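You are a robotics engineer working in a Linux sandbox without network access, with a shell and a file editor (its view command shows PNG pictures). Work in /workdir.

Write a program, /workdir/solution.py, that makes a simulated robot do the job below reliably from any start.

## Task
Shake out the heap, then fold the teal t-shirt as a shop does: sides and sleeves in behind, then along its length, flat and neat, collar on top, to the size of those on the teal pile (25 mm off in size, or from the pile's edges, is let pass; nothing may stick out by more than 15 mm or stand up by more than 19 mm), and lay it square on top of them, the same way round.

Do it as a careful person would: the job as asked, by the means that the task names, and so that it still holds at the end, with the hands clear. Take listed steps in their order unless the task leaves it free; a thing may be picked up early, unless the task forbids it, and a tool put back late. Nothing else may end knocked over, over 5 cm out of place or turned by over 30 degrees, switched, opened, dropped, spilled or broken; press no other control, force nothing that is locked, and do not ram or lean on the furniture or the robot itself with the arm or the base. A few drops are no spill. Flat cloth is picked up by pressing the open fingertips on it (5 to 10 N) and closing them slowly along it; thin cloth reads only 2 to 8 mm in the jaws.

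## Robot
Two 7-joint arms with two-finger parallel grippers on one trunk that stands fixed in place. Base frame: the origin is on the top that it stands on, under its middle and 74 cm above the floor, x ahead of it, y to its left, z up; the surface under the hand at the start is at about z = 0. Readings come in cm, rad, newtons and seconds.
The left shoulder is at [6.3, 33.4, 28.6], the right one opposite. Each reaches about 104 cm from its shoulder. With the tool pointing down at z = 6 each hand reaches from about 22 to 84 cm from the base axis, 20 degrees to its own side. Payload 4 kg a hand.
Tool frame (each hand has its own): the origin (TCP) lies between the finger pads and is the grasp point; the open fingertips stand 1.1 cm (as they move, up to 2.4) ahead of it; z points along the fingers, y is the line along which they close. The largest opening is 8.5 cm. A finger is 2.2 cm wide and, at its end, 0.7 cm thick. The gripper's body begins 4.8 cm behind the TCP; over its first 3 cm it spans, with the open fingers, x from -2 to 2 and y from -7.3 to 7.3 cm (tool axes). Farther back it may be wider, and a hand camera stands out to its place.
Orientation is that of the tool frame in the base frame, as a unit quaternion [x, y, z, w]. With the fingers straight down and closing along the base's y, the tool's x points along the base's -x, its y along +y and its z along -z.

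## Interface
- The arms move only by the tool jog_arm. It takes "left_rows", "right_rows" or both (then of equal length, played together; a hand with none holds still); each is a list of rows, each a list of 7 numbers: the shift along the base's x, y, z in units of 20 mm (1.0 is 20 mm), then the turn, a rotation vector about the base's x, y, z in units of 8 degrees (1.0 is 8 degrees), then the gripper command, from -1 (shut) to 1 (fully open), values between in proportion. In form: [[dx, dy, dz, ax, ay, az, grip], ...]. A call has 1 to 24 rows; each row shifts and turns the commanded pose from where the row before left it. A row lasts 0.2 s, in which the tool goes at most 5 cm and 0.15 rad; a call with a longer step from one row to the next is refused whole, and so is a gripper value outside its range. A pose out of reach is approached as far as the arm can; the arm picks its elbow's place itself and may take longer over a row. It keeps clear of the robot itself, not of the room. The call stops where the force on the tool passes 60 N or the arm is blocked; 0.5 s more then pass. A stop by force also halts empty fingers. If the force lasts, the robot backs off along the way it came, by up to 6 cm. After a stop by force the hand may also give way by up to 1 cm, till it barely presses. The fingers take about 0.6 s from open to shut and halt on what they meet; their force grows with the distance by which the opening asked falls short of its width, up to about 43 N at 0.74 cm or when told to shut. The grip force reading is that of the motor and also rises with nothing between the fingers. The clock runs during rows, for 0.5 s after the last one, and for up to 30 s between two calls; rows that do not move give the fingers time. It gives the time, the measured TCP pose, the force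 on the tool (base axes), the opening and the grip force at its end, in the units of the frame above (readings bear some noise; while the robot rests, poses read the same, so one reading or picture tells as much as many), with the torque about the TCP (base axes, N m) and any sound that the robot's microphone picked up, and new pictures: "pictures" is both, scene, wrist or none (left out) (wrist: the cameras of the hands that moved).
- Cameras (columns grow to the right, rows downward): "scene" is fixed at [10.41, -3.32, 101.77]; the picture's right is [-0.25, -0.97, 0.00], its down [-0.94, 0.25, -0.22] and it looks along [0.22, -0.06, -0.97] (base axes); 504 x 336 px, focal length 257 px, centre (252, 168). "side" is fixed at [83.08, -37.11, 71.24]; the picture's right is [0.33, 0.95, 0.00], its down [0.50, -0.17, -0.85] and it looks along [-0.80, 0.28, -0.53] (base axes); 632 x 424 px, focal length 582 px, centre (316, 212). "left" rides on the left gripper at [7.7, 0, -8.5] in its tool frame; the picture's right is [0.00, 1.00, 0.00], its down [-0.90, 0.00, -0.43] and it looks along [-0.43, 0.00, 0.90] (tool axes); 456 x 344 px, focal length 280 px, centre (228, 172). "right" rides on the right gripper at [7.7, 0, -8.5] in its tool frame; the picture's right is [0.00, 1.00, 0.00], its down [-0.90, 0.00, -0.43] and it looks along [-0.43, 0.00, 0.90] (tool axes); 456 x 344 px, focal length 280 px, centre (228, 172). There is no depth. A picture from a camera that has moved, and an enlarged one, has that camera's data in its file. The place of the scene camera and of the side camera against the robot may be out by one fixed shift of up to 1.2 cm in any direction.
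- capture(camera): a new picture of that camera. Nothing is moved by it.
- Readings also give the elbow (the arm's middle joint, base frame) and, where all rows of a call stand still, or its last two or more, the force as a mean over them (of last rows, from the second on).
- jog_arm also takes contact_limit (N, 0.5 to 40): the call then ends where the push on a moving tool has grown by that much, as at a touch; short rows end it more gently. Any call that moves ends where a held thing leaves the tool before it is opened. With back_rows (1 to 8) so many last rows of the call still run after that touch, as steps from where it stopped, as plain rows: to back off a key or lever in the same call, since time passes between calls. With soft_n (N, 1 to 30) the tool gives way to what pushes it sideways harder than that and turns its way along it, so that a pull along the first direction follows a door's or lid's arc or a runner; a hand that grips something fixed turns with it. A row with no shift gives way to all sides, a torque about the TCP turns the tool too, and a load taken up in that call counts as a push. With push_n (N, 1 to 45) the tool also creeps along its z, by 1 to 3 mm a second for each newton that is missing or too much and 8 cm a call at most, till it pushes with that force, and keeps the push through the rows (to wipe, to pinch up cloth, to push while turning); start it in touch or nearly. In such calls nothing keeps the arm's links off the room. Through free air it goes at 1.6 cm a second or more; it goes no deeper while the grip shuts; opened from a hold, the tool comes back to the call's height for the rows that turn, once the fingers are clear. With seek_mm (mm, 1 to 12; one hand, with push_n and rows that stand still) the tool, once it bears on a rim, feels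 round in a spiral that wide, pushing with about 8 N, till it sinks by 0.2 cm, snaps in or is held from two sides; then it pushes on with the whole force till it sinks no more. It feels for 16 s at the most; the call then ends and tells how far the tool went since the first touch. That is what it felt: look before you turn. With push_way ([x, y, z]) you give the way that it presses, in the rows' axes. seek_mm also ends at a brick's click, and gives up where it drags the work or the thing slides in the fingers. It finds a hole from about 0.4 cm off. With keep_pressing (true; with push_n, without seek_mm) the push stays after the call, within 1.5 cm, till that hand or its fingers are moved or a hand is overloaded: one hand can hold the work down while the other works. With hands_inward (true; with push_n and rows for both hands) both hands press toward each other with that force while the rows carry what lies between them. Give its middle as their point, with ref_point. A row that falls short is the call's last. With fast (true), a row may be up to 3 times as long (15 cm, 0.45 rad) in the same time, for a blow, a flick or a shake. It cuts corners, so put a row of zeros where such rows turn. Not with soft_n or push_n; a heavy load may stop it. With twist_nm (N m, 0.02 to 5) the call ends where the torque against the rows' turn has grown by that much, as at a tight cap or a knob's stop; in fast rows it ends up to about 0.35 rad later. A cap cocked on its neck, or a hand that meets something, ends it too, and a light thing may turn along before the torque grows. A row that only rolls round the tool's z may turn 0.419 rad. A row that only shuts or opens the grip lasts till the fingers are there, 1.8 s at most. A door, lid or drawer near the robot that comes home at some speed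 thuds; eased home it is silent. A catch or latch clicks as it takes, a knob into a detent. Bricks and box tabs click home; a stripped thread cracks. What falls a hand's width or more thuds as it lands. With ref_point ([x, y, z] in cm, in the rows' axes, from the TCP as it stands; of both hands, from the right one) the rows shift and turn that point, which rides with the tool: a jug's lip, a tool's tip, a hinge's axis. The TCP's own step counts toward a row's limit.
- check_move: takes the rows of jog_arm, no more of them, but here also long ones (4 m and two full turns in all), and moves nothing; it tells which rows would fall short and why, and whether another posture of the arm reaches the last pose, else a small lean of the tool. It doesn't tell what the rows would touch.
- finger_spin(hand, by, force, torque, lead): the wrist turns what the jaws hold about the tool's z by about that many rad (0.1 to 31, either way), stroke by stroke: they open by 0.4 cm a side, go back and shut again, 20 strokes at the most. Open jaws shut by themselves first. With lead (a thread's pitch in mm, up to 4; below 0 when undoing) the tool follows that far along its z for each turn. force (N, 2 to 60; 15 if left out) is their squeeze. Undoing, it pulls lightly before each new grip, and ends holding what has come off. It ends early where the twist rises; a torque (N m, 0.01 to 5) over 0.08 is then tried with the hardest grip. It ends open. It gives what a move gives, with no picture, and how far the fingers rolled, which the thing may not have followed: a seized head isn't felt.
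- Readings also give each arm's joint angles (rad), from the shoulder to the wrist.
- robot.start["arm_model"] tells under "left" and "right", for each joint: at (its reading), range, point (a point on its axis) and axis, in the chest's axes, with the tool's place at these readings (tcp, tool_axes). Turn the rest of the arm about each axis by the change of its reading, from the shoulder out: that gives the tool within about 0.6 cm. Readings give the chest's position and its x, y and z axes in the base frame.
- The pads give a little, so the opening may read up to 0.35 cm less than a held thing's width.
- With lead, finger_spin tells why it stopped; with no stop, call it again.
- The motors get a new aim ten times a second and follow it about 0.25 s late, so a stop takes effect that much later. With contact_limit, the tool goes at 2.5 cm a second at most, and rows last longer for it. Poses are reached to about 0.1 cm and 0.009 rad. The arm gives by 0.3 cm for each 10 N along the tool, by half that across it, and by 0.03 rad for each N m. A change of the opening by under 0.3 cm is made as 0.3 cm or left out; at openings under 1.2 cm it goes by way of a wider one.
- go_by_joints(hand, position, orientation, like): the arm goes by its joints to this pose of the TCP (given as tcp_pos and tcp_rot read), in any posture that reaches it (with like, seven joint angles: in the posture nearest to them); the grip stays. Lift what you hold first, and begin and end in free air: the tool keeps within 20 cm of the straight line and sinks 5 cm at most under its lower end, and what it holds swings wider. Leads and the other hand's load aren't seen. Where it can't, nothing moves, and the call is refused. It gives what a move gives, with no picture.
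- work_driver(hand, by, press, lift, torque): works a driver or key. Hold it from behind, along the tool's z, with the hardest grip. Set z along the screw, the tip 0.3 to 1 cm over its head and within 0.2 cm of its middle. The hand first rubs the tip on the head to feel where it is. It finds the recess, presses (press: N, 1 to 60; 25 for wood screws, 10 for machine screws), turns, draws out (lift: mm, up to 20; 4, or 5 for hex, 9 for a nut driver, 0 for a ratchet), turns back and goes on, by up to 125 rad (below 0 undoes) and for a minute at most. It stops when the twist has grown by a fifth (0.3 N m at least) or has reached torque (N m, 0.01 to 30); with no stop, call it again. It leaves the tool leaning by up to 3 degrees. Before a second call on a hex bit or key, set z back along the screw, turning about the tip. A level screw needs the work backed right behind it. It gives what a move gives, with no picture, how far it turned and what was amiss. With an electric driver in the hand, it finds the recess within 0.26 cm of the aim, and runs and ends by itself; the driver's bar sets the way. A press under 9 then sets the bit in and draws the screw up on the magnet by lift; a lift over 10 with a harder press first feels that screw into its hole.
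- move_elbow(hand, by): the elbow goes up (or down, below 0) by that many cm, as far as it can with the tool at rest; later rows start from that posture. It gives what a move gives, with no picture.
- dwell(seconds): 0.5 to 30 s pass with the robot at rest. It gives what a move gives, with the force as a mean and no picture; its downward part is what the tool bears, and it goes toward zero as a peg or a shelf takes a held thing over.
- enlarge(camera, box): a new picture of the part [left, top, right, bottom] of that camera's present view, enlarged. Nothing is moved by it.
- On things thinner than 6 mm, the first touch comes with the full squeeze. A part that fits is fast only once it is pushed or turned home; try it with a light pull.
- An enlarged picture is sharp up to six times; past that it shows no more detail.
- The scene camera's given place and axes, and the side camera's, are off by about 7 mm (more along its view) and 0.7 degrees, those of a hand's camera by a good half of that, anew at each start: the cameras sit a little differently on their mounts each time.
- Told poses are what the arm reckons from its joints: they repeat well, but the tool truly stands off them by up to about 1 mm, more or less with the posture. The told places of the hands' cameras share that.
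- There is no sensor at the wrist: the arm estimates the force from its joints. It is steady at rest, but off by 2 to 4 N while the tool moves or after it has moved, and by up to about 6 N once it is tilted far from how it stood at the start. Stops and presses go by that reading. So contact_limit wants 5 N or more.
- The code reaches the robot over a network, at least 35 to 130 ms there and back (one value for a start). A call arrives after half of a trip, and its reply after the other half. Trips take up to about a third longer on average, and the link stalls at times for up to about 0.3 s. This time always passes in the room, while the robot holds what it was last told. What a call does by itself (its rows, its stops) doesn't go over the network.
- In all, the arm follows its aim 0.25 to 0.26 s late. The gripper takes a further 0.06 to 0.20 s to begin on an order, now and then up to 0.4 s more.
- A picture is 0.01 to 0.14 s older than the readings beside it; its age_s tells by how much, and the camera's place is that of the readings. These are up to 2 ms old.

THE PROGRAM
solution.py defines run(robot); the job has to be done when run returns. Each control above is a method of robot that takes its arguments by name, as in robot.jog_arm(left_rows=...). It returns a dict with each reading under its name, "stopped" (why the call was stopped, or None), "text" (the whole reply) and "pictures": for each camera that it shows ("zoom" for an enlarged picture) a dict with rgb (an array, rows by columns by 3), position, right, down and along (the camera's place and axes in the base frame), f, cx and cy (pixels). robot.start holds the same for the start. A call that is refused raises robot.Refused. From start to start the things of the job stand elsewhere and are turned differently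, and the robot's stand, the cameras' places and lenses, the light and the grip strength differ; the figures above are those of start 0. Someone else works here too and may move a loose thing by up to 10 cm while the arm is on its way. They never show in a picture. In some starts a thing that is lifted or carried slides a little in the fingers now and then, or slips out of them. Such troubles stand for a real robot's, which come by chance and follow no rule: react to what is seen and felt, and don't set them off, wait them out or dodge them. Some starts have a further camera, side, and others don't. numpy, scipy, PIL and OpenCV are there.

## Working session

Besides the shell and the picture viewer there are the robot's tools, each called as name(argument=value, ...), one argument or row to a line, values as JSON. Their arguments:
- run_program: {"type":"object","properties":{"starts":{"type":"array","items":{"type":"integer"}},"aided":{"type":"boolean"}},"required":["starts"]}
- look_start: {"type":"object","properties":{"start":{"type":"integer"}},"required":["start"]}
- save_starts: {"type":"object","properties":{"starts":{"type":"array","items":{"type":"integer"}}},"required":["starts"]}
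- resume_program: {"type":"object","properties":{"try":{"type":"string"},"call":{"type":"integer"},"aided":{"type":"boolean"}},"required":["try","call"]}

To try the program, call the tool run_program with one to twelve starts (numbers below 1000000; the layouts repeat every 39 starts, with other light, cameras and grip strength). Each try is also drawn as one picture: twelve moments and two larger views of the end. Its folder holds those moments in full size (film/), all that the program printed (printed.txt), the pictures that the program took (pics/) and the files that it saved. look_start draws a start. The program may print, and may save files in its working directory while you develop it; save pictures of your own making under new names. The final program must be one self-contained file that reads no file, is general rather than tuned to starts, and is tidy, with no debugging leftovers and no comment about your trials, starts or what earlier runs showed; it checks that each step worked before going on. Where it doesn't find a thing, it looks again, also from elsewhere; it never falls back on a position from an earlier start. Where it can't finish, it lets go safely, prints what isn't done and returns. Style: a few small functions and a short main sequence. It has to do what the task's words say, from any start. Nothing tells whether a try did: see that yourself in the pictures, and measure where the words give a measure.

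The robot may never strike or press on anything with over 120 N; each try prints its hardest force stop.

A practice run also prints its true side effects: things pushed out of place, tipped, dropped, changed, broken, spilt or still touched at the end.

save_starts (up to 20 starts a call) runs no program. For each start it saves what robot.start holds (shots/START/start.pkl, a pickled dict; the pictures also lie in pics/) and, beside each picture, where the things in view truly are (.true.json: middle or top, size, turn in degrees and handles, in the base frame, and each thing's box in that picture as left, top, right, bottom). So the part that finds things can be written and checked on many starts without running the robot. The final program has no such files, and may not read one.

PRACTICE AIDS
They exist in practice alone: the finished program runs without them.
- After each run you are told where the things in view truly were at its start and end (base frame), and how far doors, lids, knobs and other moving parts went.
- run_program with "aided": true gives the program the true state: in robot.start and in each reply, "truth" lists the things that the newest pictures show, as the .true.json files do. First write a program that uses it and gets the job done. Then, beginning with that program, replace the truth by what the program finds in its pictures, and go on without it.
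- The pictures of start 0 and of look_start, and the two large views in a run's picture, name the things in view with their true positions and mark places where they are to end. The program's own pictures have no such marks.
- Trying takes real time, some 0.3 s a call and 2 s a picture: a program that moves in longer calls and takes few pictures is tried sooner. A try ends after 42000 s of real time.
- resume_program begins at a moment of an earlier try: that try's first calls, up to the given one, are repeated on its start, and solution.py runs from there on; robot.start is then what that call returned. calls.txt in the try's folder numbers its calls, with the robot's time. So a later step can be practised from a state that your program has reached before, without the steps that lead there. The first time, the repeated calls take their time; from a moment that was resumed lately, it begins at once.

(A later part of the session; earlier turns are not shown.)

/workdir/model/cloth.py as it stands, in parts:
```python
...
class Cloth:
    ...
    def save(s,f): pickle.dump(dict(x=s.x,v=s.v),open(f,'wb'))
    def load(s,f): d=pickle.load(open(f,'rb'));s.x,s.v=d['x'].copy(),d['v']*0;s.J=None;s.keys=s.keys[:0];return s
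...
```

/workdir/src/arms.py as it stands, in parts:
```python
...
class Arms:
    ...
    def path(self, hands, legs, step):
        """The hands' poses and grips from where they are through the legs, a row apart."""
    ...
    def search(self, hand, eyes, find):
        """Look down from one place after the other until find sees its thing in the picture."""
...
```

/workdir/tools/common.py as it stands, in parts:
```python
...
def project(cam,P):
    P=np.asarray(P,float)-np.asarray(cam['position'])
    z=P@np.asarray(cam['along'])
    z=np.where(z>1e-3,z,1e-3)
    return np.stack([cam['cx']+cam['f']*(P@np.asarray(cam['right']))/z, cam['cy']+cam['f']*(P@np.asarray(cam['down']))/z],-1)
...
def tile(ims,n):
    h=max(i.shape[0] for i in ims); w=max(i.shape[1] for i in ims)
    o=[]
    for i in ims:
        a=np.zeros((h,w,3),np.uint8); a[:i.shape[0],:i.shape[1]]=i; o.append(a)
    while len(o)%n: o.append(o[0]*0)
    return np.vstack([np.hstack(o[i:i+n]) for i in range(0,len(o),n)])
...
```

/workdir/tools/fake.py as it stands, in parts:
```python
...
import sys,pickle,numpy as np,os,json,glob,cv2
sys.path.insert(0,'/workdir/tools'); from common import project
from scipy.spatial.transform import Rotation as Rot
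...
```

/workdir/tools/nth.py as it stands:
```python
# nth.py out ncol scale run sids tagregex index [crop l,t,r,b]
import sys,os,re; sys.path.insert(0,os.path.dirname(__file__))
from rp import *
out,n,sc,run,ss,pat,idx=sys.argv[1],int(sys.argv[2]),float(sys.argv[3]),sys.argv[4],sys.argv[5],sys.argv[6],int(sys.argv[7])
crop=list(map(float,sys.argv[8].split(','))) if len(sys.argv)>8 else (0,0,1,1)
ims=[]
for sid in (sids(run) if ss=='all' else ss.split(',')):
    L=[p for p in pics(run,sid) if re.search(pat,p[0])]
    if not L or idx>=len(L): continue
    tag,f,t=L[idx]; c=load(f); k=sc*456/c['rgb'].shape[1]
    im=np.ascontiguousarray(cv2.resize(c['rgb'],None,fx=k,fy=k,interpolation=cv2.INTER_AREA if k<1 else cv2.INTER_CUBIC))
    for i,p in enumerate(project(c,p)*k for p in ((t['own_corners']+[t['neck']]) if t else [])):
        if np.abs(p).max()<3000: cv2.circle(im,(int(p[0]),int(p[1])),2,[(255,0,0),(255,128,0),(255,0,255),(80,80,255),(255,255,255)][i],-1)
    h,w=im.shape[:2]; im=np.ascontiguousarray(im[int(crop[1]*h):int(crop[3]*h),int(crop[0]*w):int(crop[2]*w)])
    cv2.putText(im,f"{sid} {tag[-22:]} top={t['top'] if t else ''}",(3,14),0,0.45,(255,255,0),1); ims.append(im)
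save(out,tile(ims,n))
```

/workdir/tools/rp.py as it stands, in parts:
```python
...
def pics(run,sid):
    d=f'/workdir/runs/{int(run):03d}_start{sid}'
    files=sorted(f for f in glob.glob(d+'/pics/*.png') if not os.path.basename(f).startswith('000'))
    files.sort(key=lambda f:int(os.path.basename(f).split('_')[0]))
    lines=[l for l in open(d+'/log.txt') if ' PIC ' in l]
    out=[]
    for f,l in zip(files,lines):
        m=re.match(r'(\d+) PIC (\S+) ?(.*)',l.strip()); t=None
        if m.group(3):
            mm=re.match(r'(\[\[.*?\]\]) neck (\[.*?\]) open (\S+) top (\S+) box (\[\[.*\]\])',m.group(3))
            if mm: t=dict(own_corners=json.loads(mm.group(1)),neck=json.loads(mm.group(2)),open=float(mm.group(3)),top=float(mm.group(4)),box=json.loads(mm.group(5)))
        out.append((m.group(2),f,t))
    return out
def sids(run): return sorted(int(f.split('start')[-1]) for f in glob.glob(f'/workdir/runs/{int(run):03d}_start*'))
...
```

```bash
cd /workdir; for d in runs/020_start*; do echo "== $d $(grep -o 'twist.*' $d/log.txt | head -1)"; grep -E "^## (tip|diagonal|flat|result|back|unwind|SHORT)|TROUBLE|SOFT" $d/log.txt | sed -E 's/first=\[[^]]*\] //; s/neck=\[[^]]*\] //; s/, 0.0\]/]/g; s/## //' | cut -c1-100 | awk '/^tip/{t=$0; next} {print (t? substr(t,5) " ":"") $0; t=""}' ; done
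```

```text
== runs/020_start101 twist': -70}
tip=[40.5, -3.7, 23.6] length=75.1 diagonal heading=135.54 score=0.8 yellow=7.74 off=[-12.8, 5.1]
flat area=2844.99 yellow=0.0
result amiss=right side
back p=[38.1, 10.5] collar=[35.1, 13.2]
tip=[46.0, -4.9, 23.5] length=75.3 diagonal heading=119.06 score=0.83 yellow=6.48 off=[-6.6, 18.8]
tip=[44.2, 4.3, 24.1] length=74.93 diagonal heading=112.9 score=0.82 yellow=18.18 off=[-4.3, 16.9]
tip=[43.7, 2.9, 24.2] length=74.84 diagonal heading=112.09 score=0.78 yellow=0.0 off=[-3.5, 17.1]
TROUBLE no sleeve lies open
tip=[45.5, -1.0, 27.2] length=71.87 diagonal heading=96.73 score=0.58 yellow=0.0 off=[-1.1, 5.5]
tip=[46.8, 9.9, 24.6] length=74.4 diagonal heading=99.2 score=0.73 yellow=0.0 off=[1.6, 5.3]
tip=[46.7, 5.6, 24.4] length=74.59 diagonal heading=100.26 score=0.69 yellow=0.0 off=[-0.9, 4.6]
TROUBLE no sleeve lies open
== runs/020_start103 twist': -70}
tip=[40.4, -3.6, 24.5] length=74.18 diagonal heading=131.93 score=0.76 yellow=3.15 off=[-11.6, 6.8]
flat area=2774.7 yellow=0.0
unwind hand=left off=0.82
unwind hand=left off=0.86
result amiss=right side, width
back p=[33.7, 25.6] collar=[27.9, 27.8]
tip=[48.0, -7.4, 27.6] length=70.97 diagonal heading=109.57 score=0.77 yellow=0.0 off=[3.2, 17.6]
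tip=[50.0, 10.1, 26.3] length=72.76 diagonal heading=151.5 score=0.63 yellow=0.0 off=[-41.7, -6.8]
tip=[52.4, 7.1, 25.0] length=74.31 diagonal heading=162.34 score=0.61 yellow=0.0 off=[-47.2, -16.5]
TROUBLE no sleeve lies open
tip=[53.6, -4.2, 29.9] length=69.31 diagonal heading=92.8 score=0.69 yellow=0.0 off=[14.5, 5.1]
tip=[45.0, 10.7, 24.8] length=74.23 diagonal heading=103.32 score=0.55 yellow=0.0 off=[-2.2, 24.3]
tip=[47.0, 7.7, 24.1] length=74.9 diagonal heading=133.08 score=0.66 yellow=0.0 off=[-31.9, 3.9]
TROUBLE no sleeve lies open
== runs/020_start108 twist': 0}
tip=[39.8, -7.2, 22.6] length=75.81 diagonal heading=134.07 score=0.79 yellow=12.69 off=[-13.6, 5.9]
flat area=2802.69 yellow=0.0
result amiss=width
back p=[36.5, 22.0] collar=[31.9, 25.8]
tip=[44.8, -5.6, 24.1] length=74.31 diagonal heading=118.2 score=0.78 yellow=0.0 off=[-8.4, 20.4]
tip=[46.1, 6.6, 24.4] length=74.46 diagonal heading=150.12 score=0.64 yellow=0.0 off=[-43.7, -7.7]
tip=[46.3, 5.8, 23.8] length=75.3 diagonal heading=163.39 score=0.65 yellow=0.0 off=[-46.6, -20.0]
TROUBLE no sleeve lies open
tip=[49.6, -7.4, 29.7] length=69.14 TROUBLE the lowest tip was not caught
tip=[50.4, -6.5, 35.9] length=62.92 diagonal heading=173.36 score=0.56 yellow=0.0 off=[-36.1, -27.8]
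tip=[46.1, 8.6, 24.0] length=74.86 diagonal heading=92.71 score=0.78 yellow=0.0 off=[12.1, 3.3]
tip=[46.2, 7.1, 23.3] length=75.51 diagonal heading=93.35 score=0.77 yellow=0.0 off=[10.3, 3.2]
TROUBLE no sleeve lies open
== runs/020_start78 twist': 0}
tip=[40.5, 0.5, 24.2] length=74.9 diagonal heading=133.75 score=0.78 yellow=6.84 off=[-16.0, 5.1]
flat area=2663.01 yellow=0.0
result amiss=right side, width, outline
back p=[23.4, 15.3] collar=[21.6, 17.5]
tip=[45.7, -12.8, 26.0] length=72.82 diagonal heading=116.74 score=0.74 yellow=0.0 off=[-9.1, 16.4]
tip=[45.1, 9.1, 25.3] length=73.73 diagonal heading=180.35 score=0.64 yellow=0.99 off=[-48.2, -31.4]
tip=[50.2, 8.5, 24.0] length=75.01 diagonal heading=175.84 score=0.66 yellow=0.0 off=[-47.3, -29.1]
TROUBLE no sleeve lies open
tip=[43.4, -8.6, 28.5] length=70.02 diagonal heading=90.09 score=0.59 yellow=0.0 off=[3.7, 30.8]
tip=[50.1, 7.6, 24.6] length=74.51 diagonal heading=101.04 score=0.72 yellow=0.0 off=[-3.6, 7.7]
tip=[49.7, 5.5, 24.2] length=74.91 diagonal heading=105.31 score=0.68 yellow=0.0 off=[-7.1, 5.9]
TROUBLE no sleeve lies open
== runs/020_start80 twist': -70}
tip=[41.4, 0.5, 23.3] length=75.76 diagonal heading=135.03 score=0.75 yellow=10.44 off=[-13.0, 4.0]
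flat area=2600.73 yellow=0.0
unwind hand=left off=0.85
unwind hand=left off=1.27
result amiss=turn
back p=[34.4, 34.6] collar=[31.6, 31.8]
TROUBLE the fingers do not get hold of the cloth
back p=[37.2, 33.0] collar=[31.6, 31.8]
TROUBLE the fingers do not get hold of the cloth
back p=[36.0, 29.0] collar=[31.6, 31.8]
TROUBLE the fingers do not get hold of the cloth
back p=[36.1, 27.2] collar=[31.6, 31.8]
tip=[48.4, -5.3, 25.9] length=72.7 diagonal heading=117.07 score=0.8 yellow=33.66 off=[-3.0, 20.0]
tip=[52.4, 12.5, 24.6] length=74.8 diagonal heading=143.89 score=0.6 yellow=0.0 off=[-38.5, -15.9]
tip=[49.1, 10.7, 23.9] length=75.17 diagonal heading=155.71 score=0.59 yellow=0.0 off=[-38.6, -13.8]
TROUBLE no sleeve lies open
== runs/020_start84 twist': -70}
tip=[41.7, 0.1, 23.8] length=75.02 diagonal heading=134.71 score=0.77 yellow=16.47 off=[-14.2, 5.6]
flat area=2811.96 yellow=0.0
unwind hand=left off=1.76
SHORT off=1.21 at=10.0 of=10.0 text=[]
unwind hand=right off=1.16
result amiss=
back p=[42.6, 27.4] collar=[36.9, 32.3]
tip=[44.9, -6.2, 21.8] length=76.72 diagonal heading=119.32 score=0.8 yellow=19.62 off=[-8.1, 20.0]
tip=[43.1, 4.0, 25.1] length=73.96 diagonal heading=114.26 score=0.82 yellow=0.0 off=[-6.8, 17.7]
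tip=[47.1, 6.2, 32.0] length=67.0 diagonal heading=111.67 score=0.83 yellow=0.0 off=[-6.2, 17.7]
TROUBLE no sleeve lies open
tip=[45.2, -5.8, 33.7] length=64.99 diagonal heading=93.16 score=0.58 yellow=0.0 off=[-0.0, 7.6]
tip=[49.0, 9.5, 26.0] length=73.12 diagonal heading=94.47 score=0.81 yellow=0.0 off=[8.3, 6.6]
tip=[48.2, 7.4, 25.3] length=73.65 diagonal heading=95.49 score=0.77 yellow=0.0 off=[8.3, 6.3]
TROUBLE no sleeve lies open
tip=[48.5, 0.3, 35.0] length=64.37 diagonal heading=112.26 score=0.77 yellow=0.0 off=[-8.7, 16.6]
tip=[44.1, 8.9, 25.2] length=73.78 diagonal heading=114.12 score=0.62 yellow=0.0 off=[-12.7, -5.9]
tip=[42.9, 3.8, 24.7] length=74.3 diagonal heading=165.72 score=0.64 yellow=0.0 off=[-45.2, -21.0]
TROUBLE no sleeve lies open
== runs/020_start85 twist': 0}
tip=[38.7, -3.4, 23.3] length=75.63 diagonal heading=134.28 score=0.83 yellow=6.21 off=[-12.6, 5.8]
flat area=2793.96 yellow=0.0
unwind hand=left off=1.88
result amiss=
back p=[32.9, 22.1] collar=[30.1, 22.8]
TROUBLE the fingers do not get hold of the cloth
back p=[33.5, 19.7] collar=[30.1, 22.8]
tip=[44.6, -4.7, 23.8] length=74.87 diagonal heading=117.29 score=0.82 yellow=0.0 off=[-3.3, 19.9]
tip=[45.7, 3.0, 23.8] length=75.27 diagonal heading=108.89 score=0.81 yellow=0.0 off=[-0.8, 16.0]
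tip=[43.9, 0.2, 24.0] length=75.29 diagonal heading=108.18 score=0.79 yellow=0.0 off=[-0.2, 16.2]
TROUBLE no sleeve lies open
tip=[50.7, -4.5, 29.6] length=69.5 diagonal heading=100.18 score=0.74 yellow=0.0 off=[-2.5, 8.3]
tip=[44.3, 6.6, 26.6] length=72.28 diagonal heading=102.7 score=0.83 yellow=0.0 off=[-1.6, 6.5]
tip=[45.5, 5.4, 25.6] length=73.32 diagonal heading=101.08 score=0.82 yellow=0.0 off=[-1.2, 6.3]
TROUBLE no sleeve lies open
== runs/020_start86 twist': 0}
tip=[50.7, 0.6, 33.0] length=66.17 diagonal heading=130.91 score=0.69 yellow=37.89 off=[-9.2, 10.8]
flat area=2541.87 yellow=0.0
unwind hand=left off=1.87
result amiss=
back p=[38.0, 27.1] collar=[34.2, 29.6]
tip=[44.9, -0.4, 21.9] length=76.94 diagonal heading=119.78 score=0.81 yellow=30.87 off=[-5.5, 20.7]
tip=[39.1, 7.2, 24.1] length=75.0 diagonal heading=113.3 score=0.78 yellow=0.0 off=[-3.6, 18.2]
tip=[38.6, 12.0, 24.5] length=74.73 diagonal heading=108.47 score=0.69 yellow=0.0 off=[-2.4, 18.1]
TROUBLE no sleeve lies open
tip=[42.1, -2.6, 22.8] length=76.1 diagonal heading=103.82 score=0.63 yellow=0.0 off=[3.5, 4.2]
tip=[43.3, 8.1, 22.7] length=76.18 diagonal heading=171.61 score=0.65 yellow=0.0 off=[-30.3, -23.4]
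tip=[44.7, 5.8, 22.1] length=76.89 diagonal heading=171.82 score=0.61 yellow=0.0 off=[-29.1, -23.0]
TROUBLE no sleeve lies open
== runs/020_start90 twist': -70}
tip=[42.0, -8.9, 23.2] length=75.47 diagonal heading=136.12 score=0.83 yellow=7.11 off=[-16.5, 6.2]
flat area=974.16 yellow=0.0
TROUBLE the shirt does not lie flat
back p=[27.6, 20.8] collar=[24.5, 23.5]
TROUBLE the cloth slipped from the fingers
back p=[35.6, 27.5] collar=[24.5, 23.5]
TROUBLE the cloth slipped from the fingers
back p=[26.6, 26.5] collar=[24.5, 23.5]
TROUBLE the fingers do not get hold of the cloth
TROUBLE the shirt is not in sight
TROUBLE the shirt is not in sight
== runs/020_start91 twist': 0}
tip=[42.3, -15.1, 26.8] length=72.06 diagonal heading=136.65 score=0.82 yellow=25.74 off=[-15.0, 6.3]
flat area=2826.63 yellow=0.0
result amiss=
back p=[34.7, 13.7] collar=[34.6, 13.8]
TROUBLE the fingers do not get hold of the cloth
back p=[34.7, 13.7] collar=[34.6, 13.8]
TROUBLE the fingers do not get hold of the cloth
back p=[34.7, 13.7] collar=[34.6, 13.8]
TROUBLE the fingers do not get hold of the cloth
back p=[34.7, 13.7] collar=[34.6, 13.8]
TROUBLE the fingers do not get hold of the cloth
back p=[34.7, 13.7] collar=[34.6, 13.8]
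TROUBLE the fingers do not get hold of the cloth
== runs/020_start97 twist': -70}
tip=[40.2, -3.8, 25.0] length=73.74 diagonal heading=133.92 score=0.77 yellow=10.17 off=[-13.3, 7.3]
flat area=2689.02 yellow=0.0
unwind hand=left off=0.84
unwind hand=left off=0.85
result amiss=
back p=[28.6, 29.9] collar=[25.8, 32.2]
TROUBLE the fingers do not get hold of the cloth
back p=[29.5, 30.8] collar=[25.8, 32.2]
TROUBLE the fingers do not get hold of the cloth
back p=[29.7, 32.3] collar=[25.8, 32.2]
tip=[49.7, -10.8, 24.0] length=74.78 diagonal heading=117.38 score=0.68 yellow=4.23 off=[-2.9, 21.7]
tip=[37.2, 13.1, 25.9] length=73.62 TROUBLE the lowest tip was not caught
tip=[50.5, 5.1, 30.5] length=69.54 TROUBLE the lowest tip was not caught
== runs/020_start99 twist': 0}
tip=[39.3, -3.8, 24.8] length=74.11 diagonal heading=134.37 score=0.78 yellow=11.34 off=[-13.8, 5.3]
flat area=2701.98 yellow=0.0
result amiss=
back p=[23.6, 14.2] collar=[23.3, 14.0]
tip=[50.6, -2.6, 23.4] length=75.52 diagonal heading=120.2 score=0.78 yellow=0.0 off=[-9.4, 20.4]
tip=[43.3, 0.6, 24.9] length=74.47 diagonal heading=115.91 score=0.77 yellow=0.0 off=[-7.4, 18.0]
tip=[43.3, 1.1, 25.3] length=73.95 diagonal heading=115.4 score=0.73 yellow=0.0 off=[-10.1, 15.9]
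TROUBLE no sleeve lies open
tip=[47.5, 0.8, 29.2] length=70.1 diagonal heading=86.23 score=0.79 yellow=0.0 off=[8.0, 4.4]
tip=[43.1, 8.2, 26.0] length=72.96 diagonal heading=96.56 score=0.74 yellow=0.0 off=[6.7, 5.7]
tip=[41.2, 7.7, 25.4] length=73.59 diagonal heading=96.39 score=0.75 yellow=0.0 off=[5.7, 5.0]
TROUBLE no sleeve lies open
```

```bash
cd /workdir; grep -h "PIC" runs/020_start101/log.txt | awk '{print $3}' | uniq -c | head -60; python tools/rp.py view/diag.png 7 0.55 raw 20 101,84,85,86,99,103,108,78 'bare_shoulder_right'
```

```text
      1 find_pile-look_left
      3 find_pile-measure_pile_left
      1 take_tip-overview_right
      1 take_tip-find_tip_right
      2 take_shoulder-bare_shoulder_left
      1 take_shoulder-bare_shoulder_right
      3 draw_over_edge-overview_right
      1 fold_second_side-overview_right
      1 fold_length_right
      1 check_packet-look_left
      3 lay_on_pile-measure_pile_left
      1 over_scene
      1 put_left
      2 end_left
      2 pat0_left
      2 pat1_left
      2 pat2_left
      1 low_right
      2 take_again-survey_left
      2 take_shoulder-bare_shoulder_left
      3 take_shoulder-bare_shoulder_right
      1 diag_scene
      1 diag_side
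      3 take_shoulder-bare_shoulder_right
      1 diag_scene
      1 diag_side
      1 take_shoulder-bare_shoulder_right
      1 trouble_scene
      1 trouble_side
      2 take_again-survey_left
      2 take_again-take_tip_right
      2 take_shoulder-bare_shoulder_left
      3 take_shoulder-bare_shoulder_right
      1 diag_scene
      1 diag_side
      3 take_shoulder-bare_shoulder_right
      1 diag_scene
      1 diag_side
      1 take_shoulder-bare_shoulder_right
      1 trouble_scene
      1 trouble_side
```

```bash
cd /workdir; cat > tools/diag.py <<'E'
import sys; sys.path.insert(0,'/workdir/tools')
from rp import *
run=sys.argv[1]; ims=[]; N=int(sys.argv[3]); sc=float(sys.argv[4])
for sid in sys.argv[2].split(','):
    row=[]
    for tag,f,t in pics(run,sid):
        if 'bare_shoulder_right' not in tag: continue
        c=load(f)
        if c['along'][2]>-0.8: continue
        im=np.ascontiguousarray(cv2.resize(c['rgb'],None,fx=sc,fy=sc,interpolation=cv2.INTER_AREA))
        if t:
            for i,p in enumerate(project(c,p)*sc for p in t['own_corners']+[t['neck']]):
                if np.abs(p).max()<3000: cv2.circle(im,(int(p[0]),int(p[1])),3,[(255,0,0),(255,128,0),(255,0,255),(80,80,255),(255,255,255)][i],-1)
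        cv2.putText(im,f"{sid} {len(row)}",(3,14),0,0.45,(255,255,0),1); row.append(im)
    row=row[1:N+1]; ims+=row+[np.zeros_like(im)]*(N-len(row))
save('/workdir/view/diag.png',tile(ims,N))
E
python tools/diag.py 20 101,84,85,86,99,103 6 0.6
```

```text
(no output)
```

View /workdir/view/diag.png

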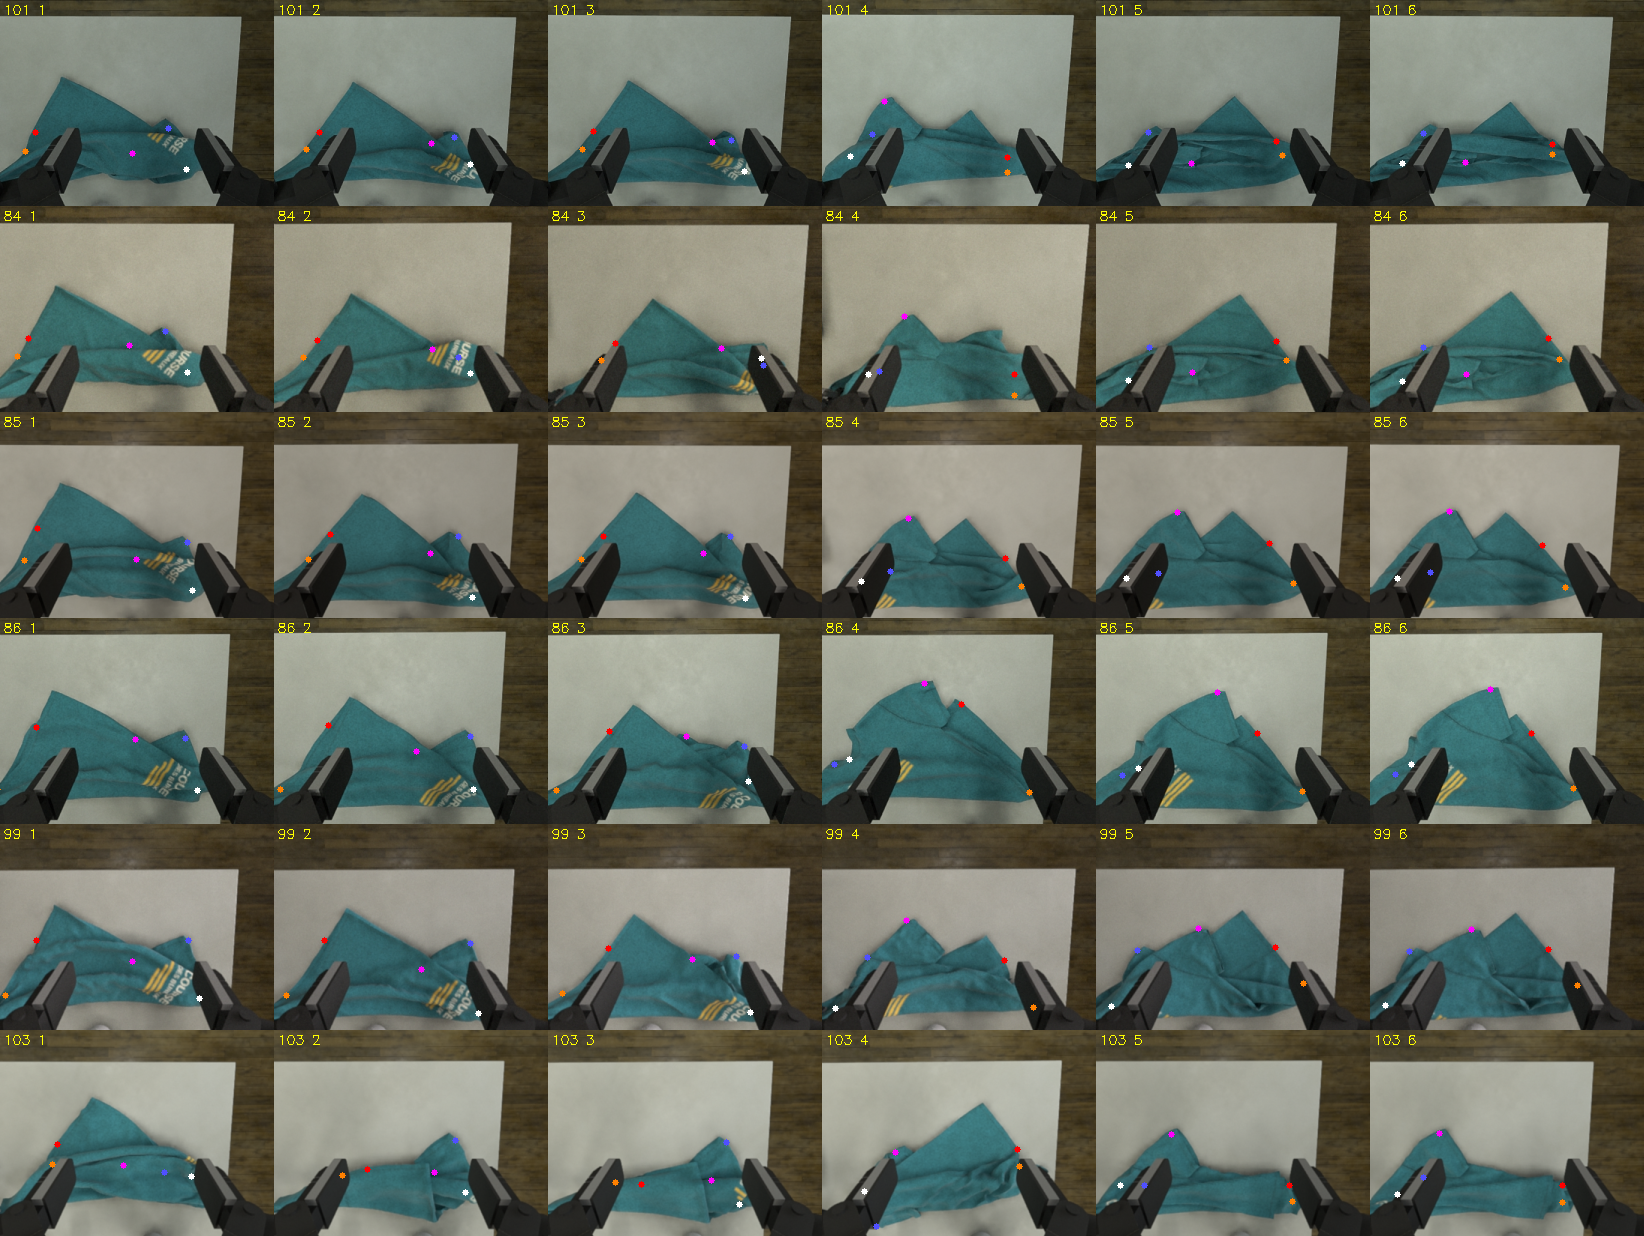

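```bash
cd /workdir; for d in runs/020_start*; do echo "== $d"; grep -E "^## (packet|strip)" $d/log.txt | cut -c1-100; grep -E "^## measures" $d/log.txt | sed -n '1p;$p' | cut -c13-; done; python tools/nth.py view/b.png 4 1.15 20 all 'check_packet' 0 0.15,0.05,0.85,0.8; cat > tools/last.py <<'E'
import sys; sys.path.insert(0,'/workdir/tools')
from rp import *
run=sys.argv[1]; ims=[]; sc=float(sys.argv[3]); pat=sys.argv[4] if len(sys.argv)>4 else '^(end|pat)'
for sid in (sids(run) if sys.argv[2]=='all' else sys.argv[2].split(',')):
    L=[p for p in pics(run,sid) if re.search(pat,p[0])]
    if not L: continue
    tag,f,t=L[-1]; c=load(f)
    im=np.ascontiguousarray(cv2.resize(c['rgb'],None,fx=sc,fy=sc,interpolation=cv2.INTER_CUBIC))
    if t:
        for i,p in enumerate(project(c,p)*sc for p in t['own_corners']+[t['neck']]):
            cv2.circle(im,(int(p[0]),int(p[1])),2,[(255,0,0),(255,128,0),(255,0,255),(80,80,255),(255,255,255)][i],-1)
    h,w=im.shape[:2]; im=np.ascontiguousarray(im[int(.0*h):int(.8*h),int(.2*w):int(.8*w)])
    cv2.putText(im,f"{sid} {tag} {t['top'] if t else ''}",(3,14),0,0.45,(255,255,0),1); ims.append(im)
save('/workdir/view/a.png',tile(ims,4))
E
python tools/last.py 20 all 1.4
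```

```text
== runs/020_start101
## strip box={middle=[32.8, -36.2, 0.0] heading=89.66 length=68.42 width=26.99} sides=[[0.2, 27.0], 
## packet box={middle=[39.8, -18.1, 0.0] heading=84.71 length=34.54 width=27.79}
collar=0.07 fold=0.3 length=-0.37 left_side=-0.35 right_side=2.15 width=0.6 turn=1.41 outline=1.02 height=2.53
collar=-0.25 fold=-0.6 length=-0.95 left_side=0.25 right_side=2.45 width=1.5 turn=-0.64 outline=0.91 height=0.9
== runs/020_start103
## strip box={middle=[26.8, -20.9, 0.0] heading=90.0 length=68.7 width=27.9} sides=[[-1.0, 26.6], [-
## packet box={middle=[39.3, -8.4, 0.0] heading=79.78 length=34.3 width=27.61}
collar=0.11 fold=0.45 length=-0.26 left_side=1.0 right_side=2.6 width=3.3 turn=6.93 outline=0.58 height=1.33
collar=-0.07 fold=0.45 length=-0.08 left_side=0.7 right_side=2.6 width=2.7 turn=5.2 outline=0.61 height=0.8
== runs/020_start108
## strip box={middle=[32.5, -26.1, 0.0] heading=90.0 length=69.0 width=27.9} sides=[[-0.4, 27.2], [0
## packet box={middle=[40.9, -8.6, 0.0] heading=84.81 length=35.74 width=28.38}
collar=1.0 fold=1.22 length=-0.38 left_side=1.55 right_side=1.35 width=2.31 turn=2.88 outline=1.18 height=1.4
collar=0.83 fold=1.22 length=-0.21 left_side=0.95 right_side=1.65 width=2.31 turn=2.82 outline=0.87 height=1.0
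== runs/020_start78
## strip box={middle=[27.0, -33.4, 0.0] heading=90.3 length=69.4 width=28.54} sides=[[0.2, 27.2], [0
## packet box={middle=[38.5, -15.7, 0.0] heading=84.74 length=36.55 width=28.65}
collar=-0.36 fold=0.9 length=0.66 left_side=1.45 right_side=2.15 width=3.3 turn=3.52 outline=1.54 height=1.39
collar=-0.94 fold=0.6 length=0.94 left_side=1.75 right_side=2.45 width=3.9 turn=1.09 outline=1.77 height=1.3
== runs/020_start80
## strip box={middle=[27.3, -16.7, 0.0] heading=90.0 length=67.5 width=27.6} sides=[[-2.0, 25.1], [-
## packet box={middle=[36.7, -8.7, 0.0] heading=79.16 length=36.47 width=28.67}
collar=1.14 fold=1.22 length=-0.52 left_side=0.29 right_side=2.19 width=1.87 turn=9.33 outline=1.47 height=2.72
collar=1.07 fold=1.52 length=-0.15 left_side=-0.01 right_side=2.19 width=1.57 turn=7.54 outline=0.92 height=1.1
== runs/020_start84
## strip box={middle=[30.6, -20.1, 0.0] heading=88.75 length=68.81 width=26.62} sides=[[-1.0, 25.1],
## packet box={middle=[39.4, -9.6, 0.0] heading=82.57 length=33.93 width=26.99}
collar=2.17 fold=0.6 length=-2.17 left_side=0.7 right_side=2.3 width=1.8 turn=3.9 outline=1.17 height=2.13
collar=1.9 fold=1.5 length=-1.0 left_side=1.3 right_side=1.7 width=1.8 turn=3.57 outline=1.23 height=0.8
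== runs/020_start85
## strip box={middle=[26.8, -26.0, 0.0] heading=89.67 length=69.01 width=26.92} sides=[[-0.4, 26.3],
## packet box={middle=[39.4, -8.4, 0.0] heading=80.54 length=35.66 width=27.52}
collar=0.18 fold=1.1 length=0.32 left_side=1.63 right_side=0.23 width=1.26 turn=3.49 outline=0.81 height=1.66
collar=-0.42 fold=0.5 length=0.32 left_side=1.63 right_side=0.83 width=2.16 turn=1.76 outline=0.59 height=1.1
== runs/020_start86
## strip box={middle=[28.4, -20.9, 0.0] heading=85.89 length=68.78 width=26.67} sides=[[-4.0, 21.8],
## packet box={middle=[37.3, -10.0, 0.0] heading=78.69 length=35.36 width=26.3}
collar=0.73 fold=1.35 length=0.02 left_side=-0.5 right_side=1.4 width=0.6 turn=1.34 outline=0.58 height=2.35
collar=0.49 fold=1.35 length=0.26 left_side=-0.2 right_side=1.7 width=0.6 turn=2.3 outline=0.66 height=1.2
== runs/020_start90
== runs/020_start91
## strip box={middle=[31.8, -35.2, 0.0] heading=90.0 length=68.7 width=27.0} sides=[[0.2, 27.0], [0.
## packet box={middle=[40.2, -17.1, 0.0] heading=85.6 length=37.92 width=29.18}
collar=-1.63 fold=1.13 length=2.15 left_side=1.13 right_side=0.33 width=1.17 turn=-3.73 outline=0.84 height=2.71
collar=-1.69 fold=0.83 length=1.92 left_side=1.43 right_side=0.33 width=1.47 turn=-4.41 outline=0.7 height=1.41
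== runs/020_start97
## strip box={middle=[28.1, -19.1, 0.0] heading=89.62 length=68.42 width=25.99} sides=[[0.2, 25.7], 
## packet box={middle=[37.8, -9.1, 0.0] heading=80.79 length=34.5 width=27.58}
collar=0.58 fold=0.62 length=-0.57 left_side=0.22 right_side=1.82 width=1.45 turn=6.64 outline=1.08 height=2.1
collar=0.25 fold=0.62 length=-0.23 left_side=0.22 right_side=1.52 width=1.45 turn=4.07 outline=0.85 height=1.1
== runs/020_start99
## strip box={middle=[26.6, -36.1, 0.0] heading=90.0 length=68.1 width=26.7} sides=[[0.5, 26.6], [0.
## packet box={middle=[38.4, -18.7, 0.0] heading=83.88 length=36.1 width=28.22}
collar=-0.23 fold=0.28 length=-0.09 left_side=0.91 right_side=1.01 width=1.32 turn=-0.67 outline=1.11 height=2.47
collar=-0.56 fold=-0.02 length=-0.06 left_side=0.91 right_side=1.31 width=1.62 turn=-1.52 outline=1.06 height=1.0
```

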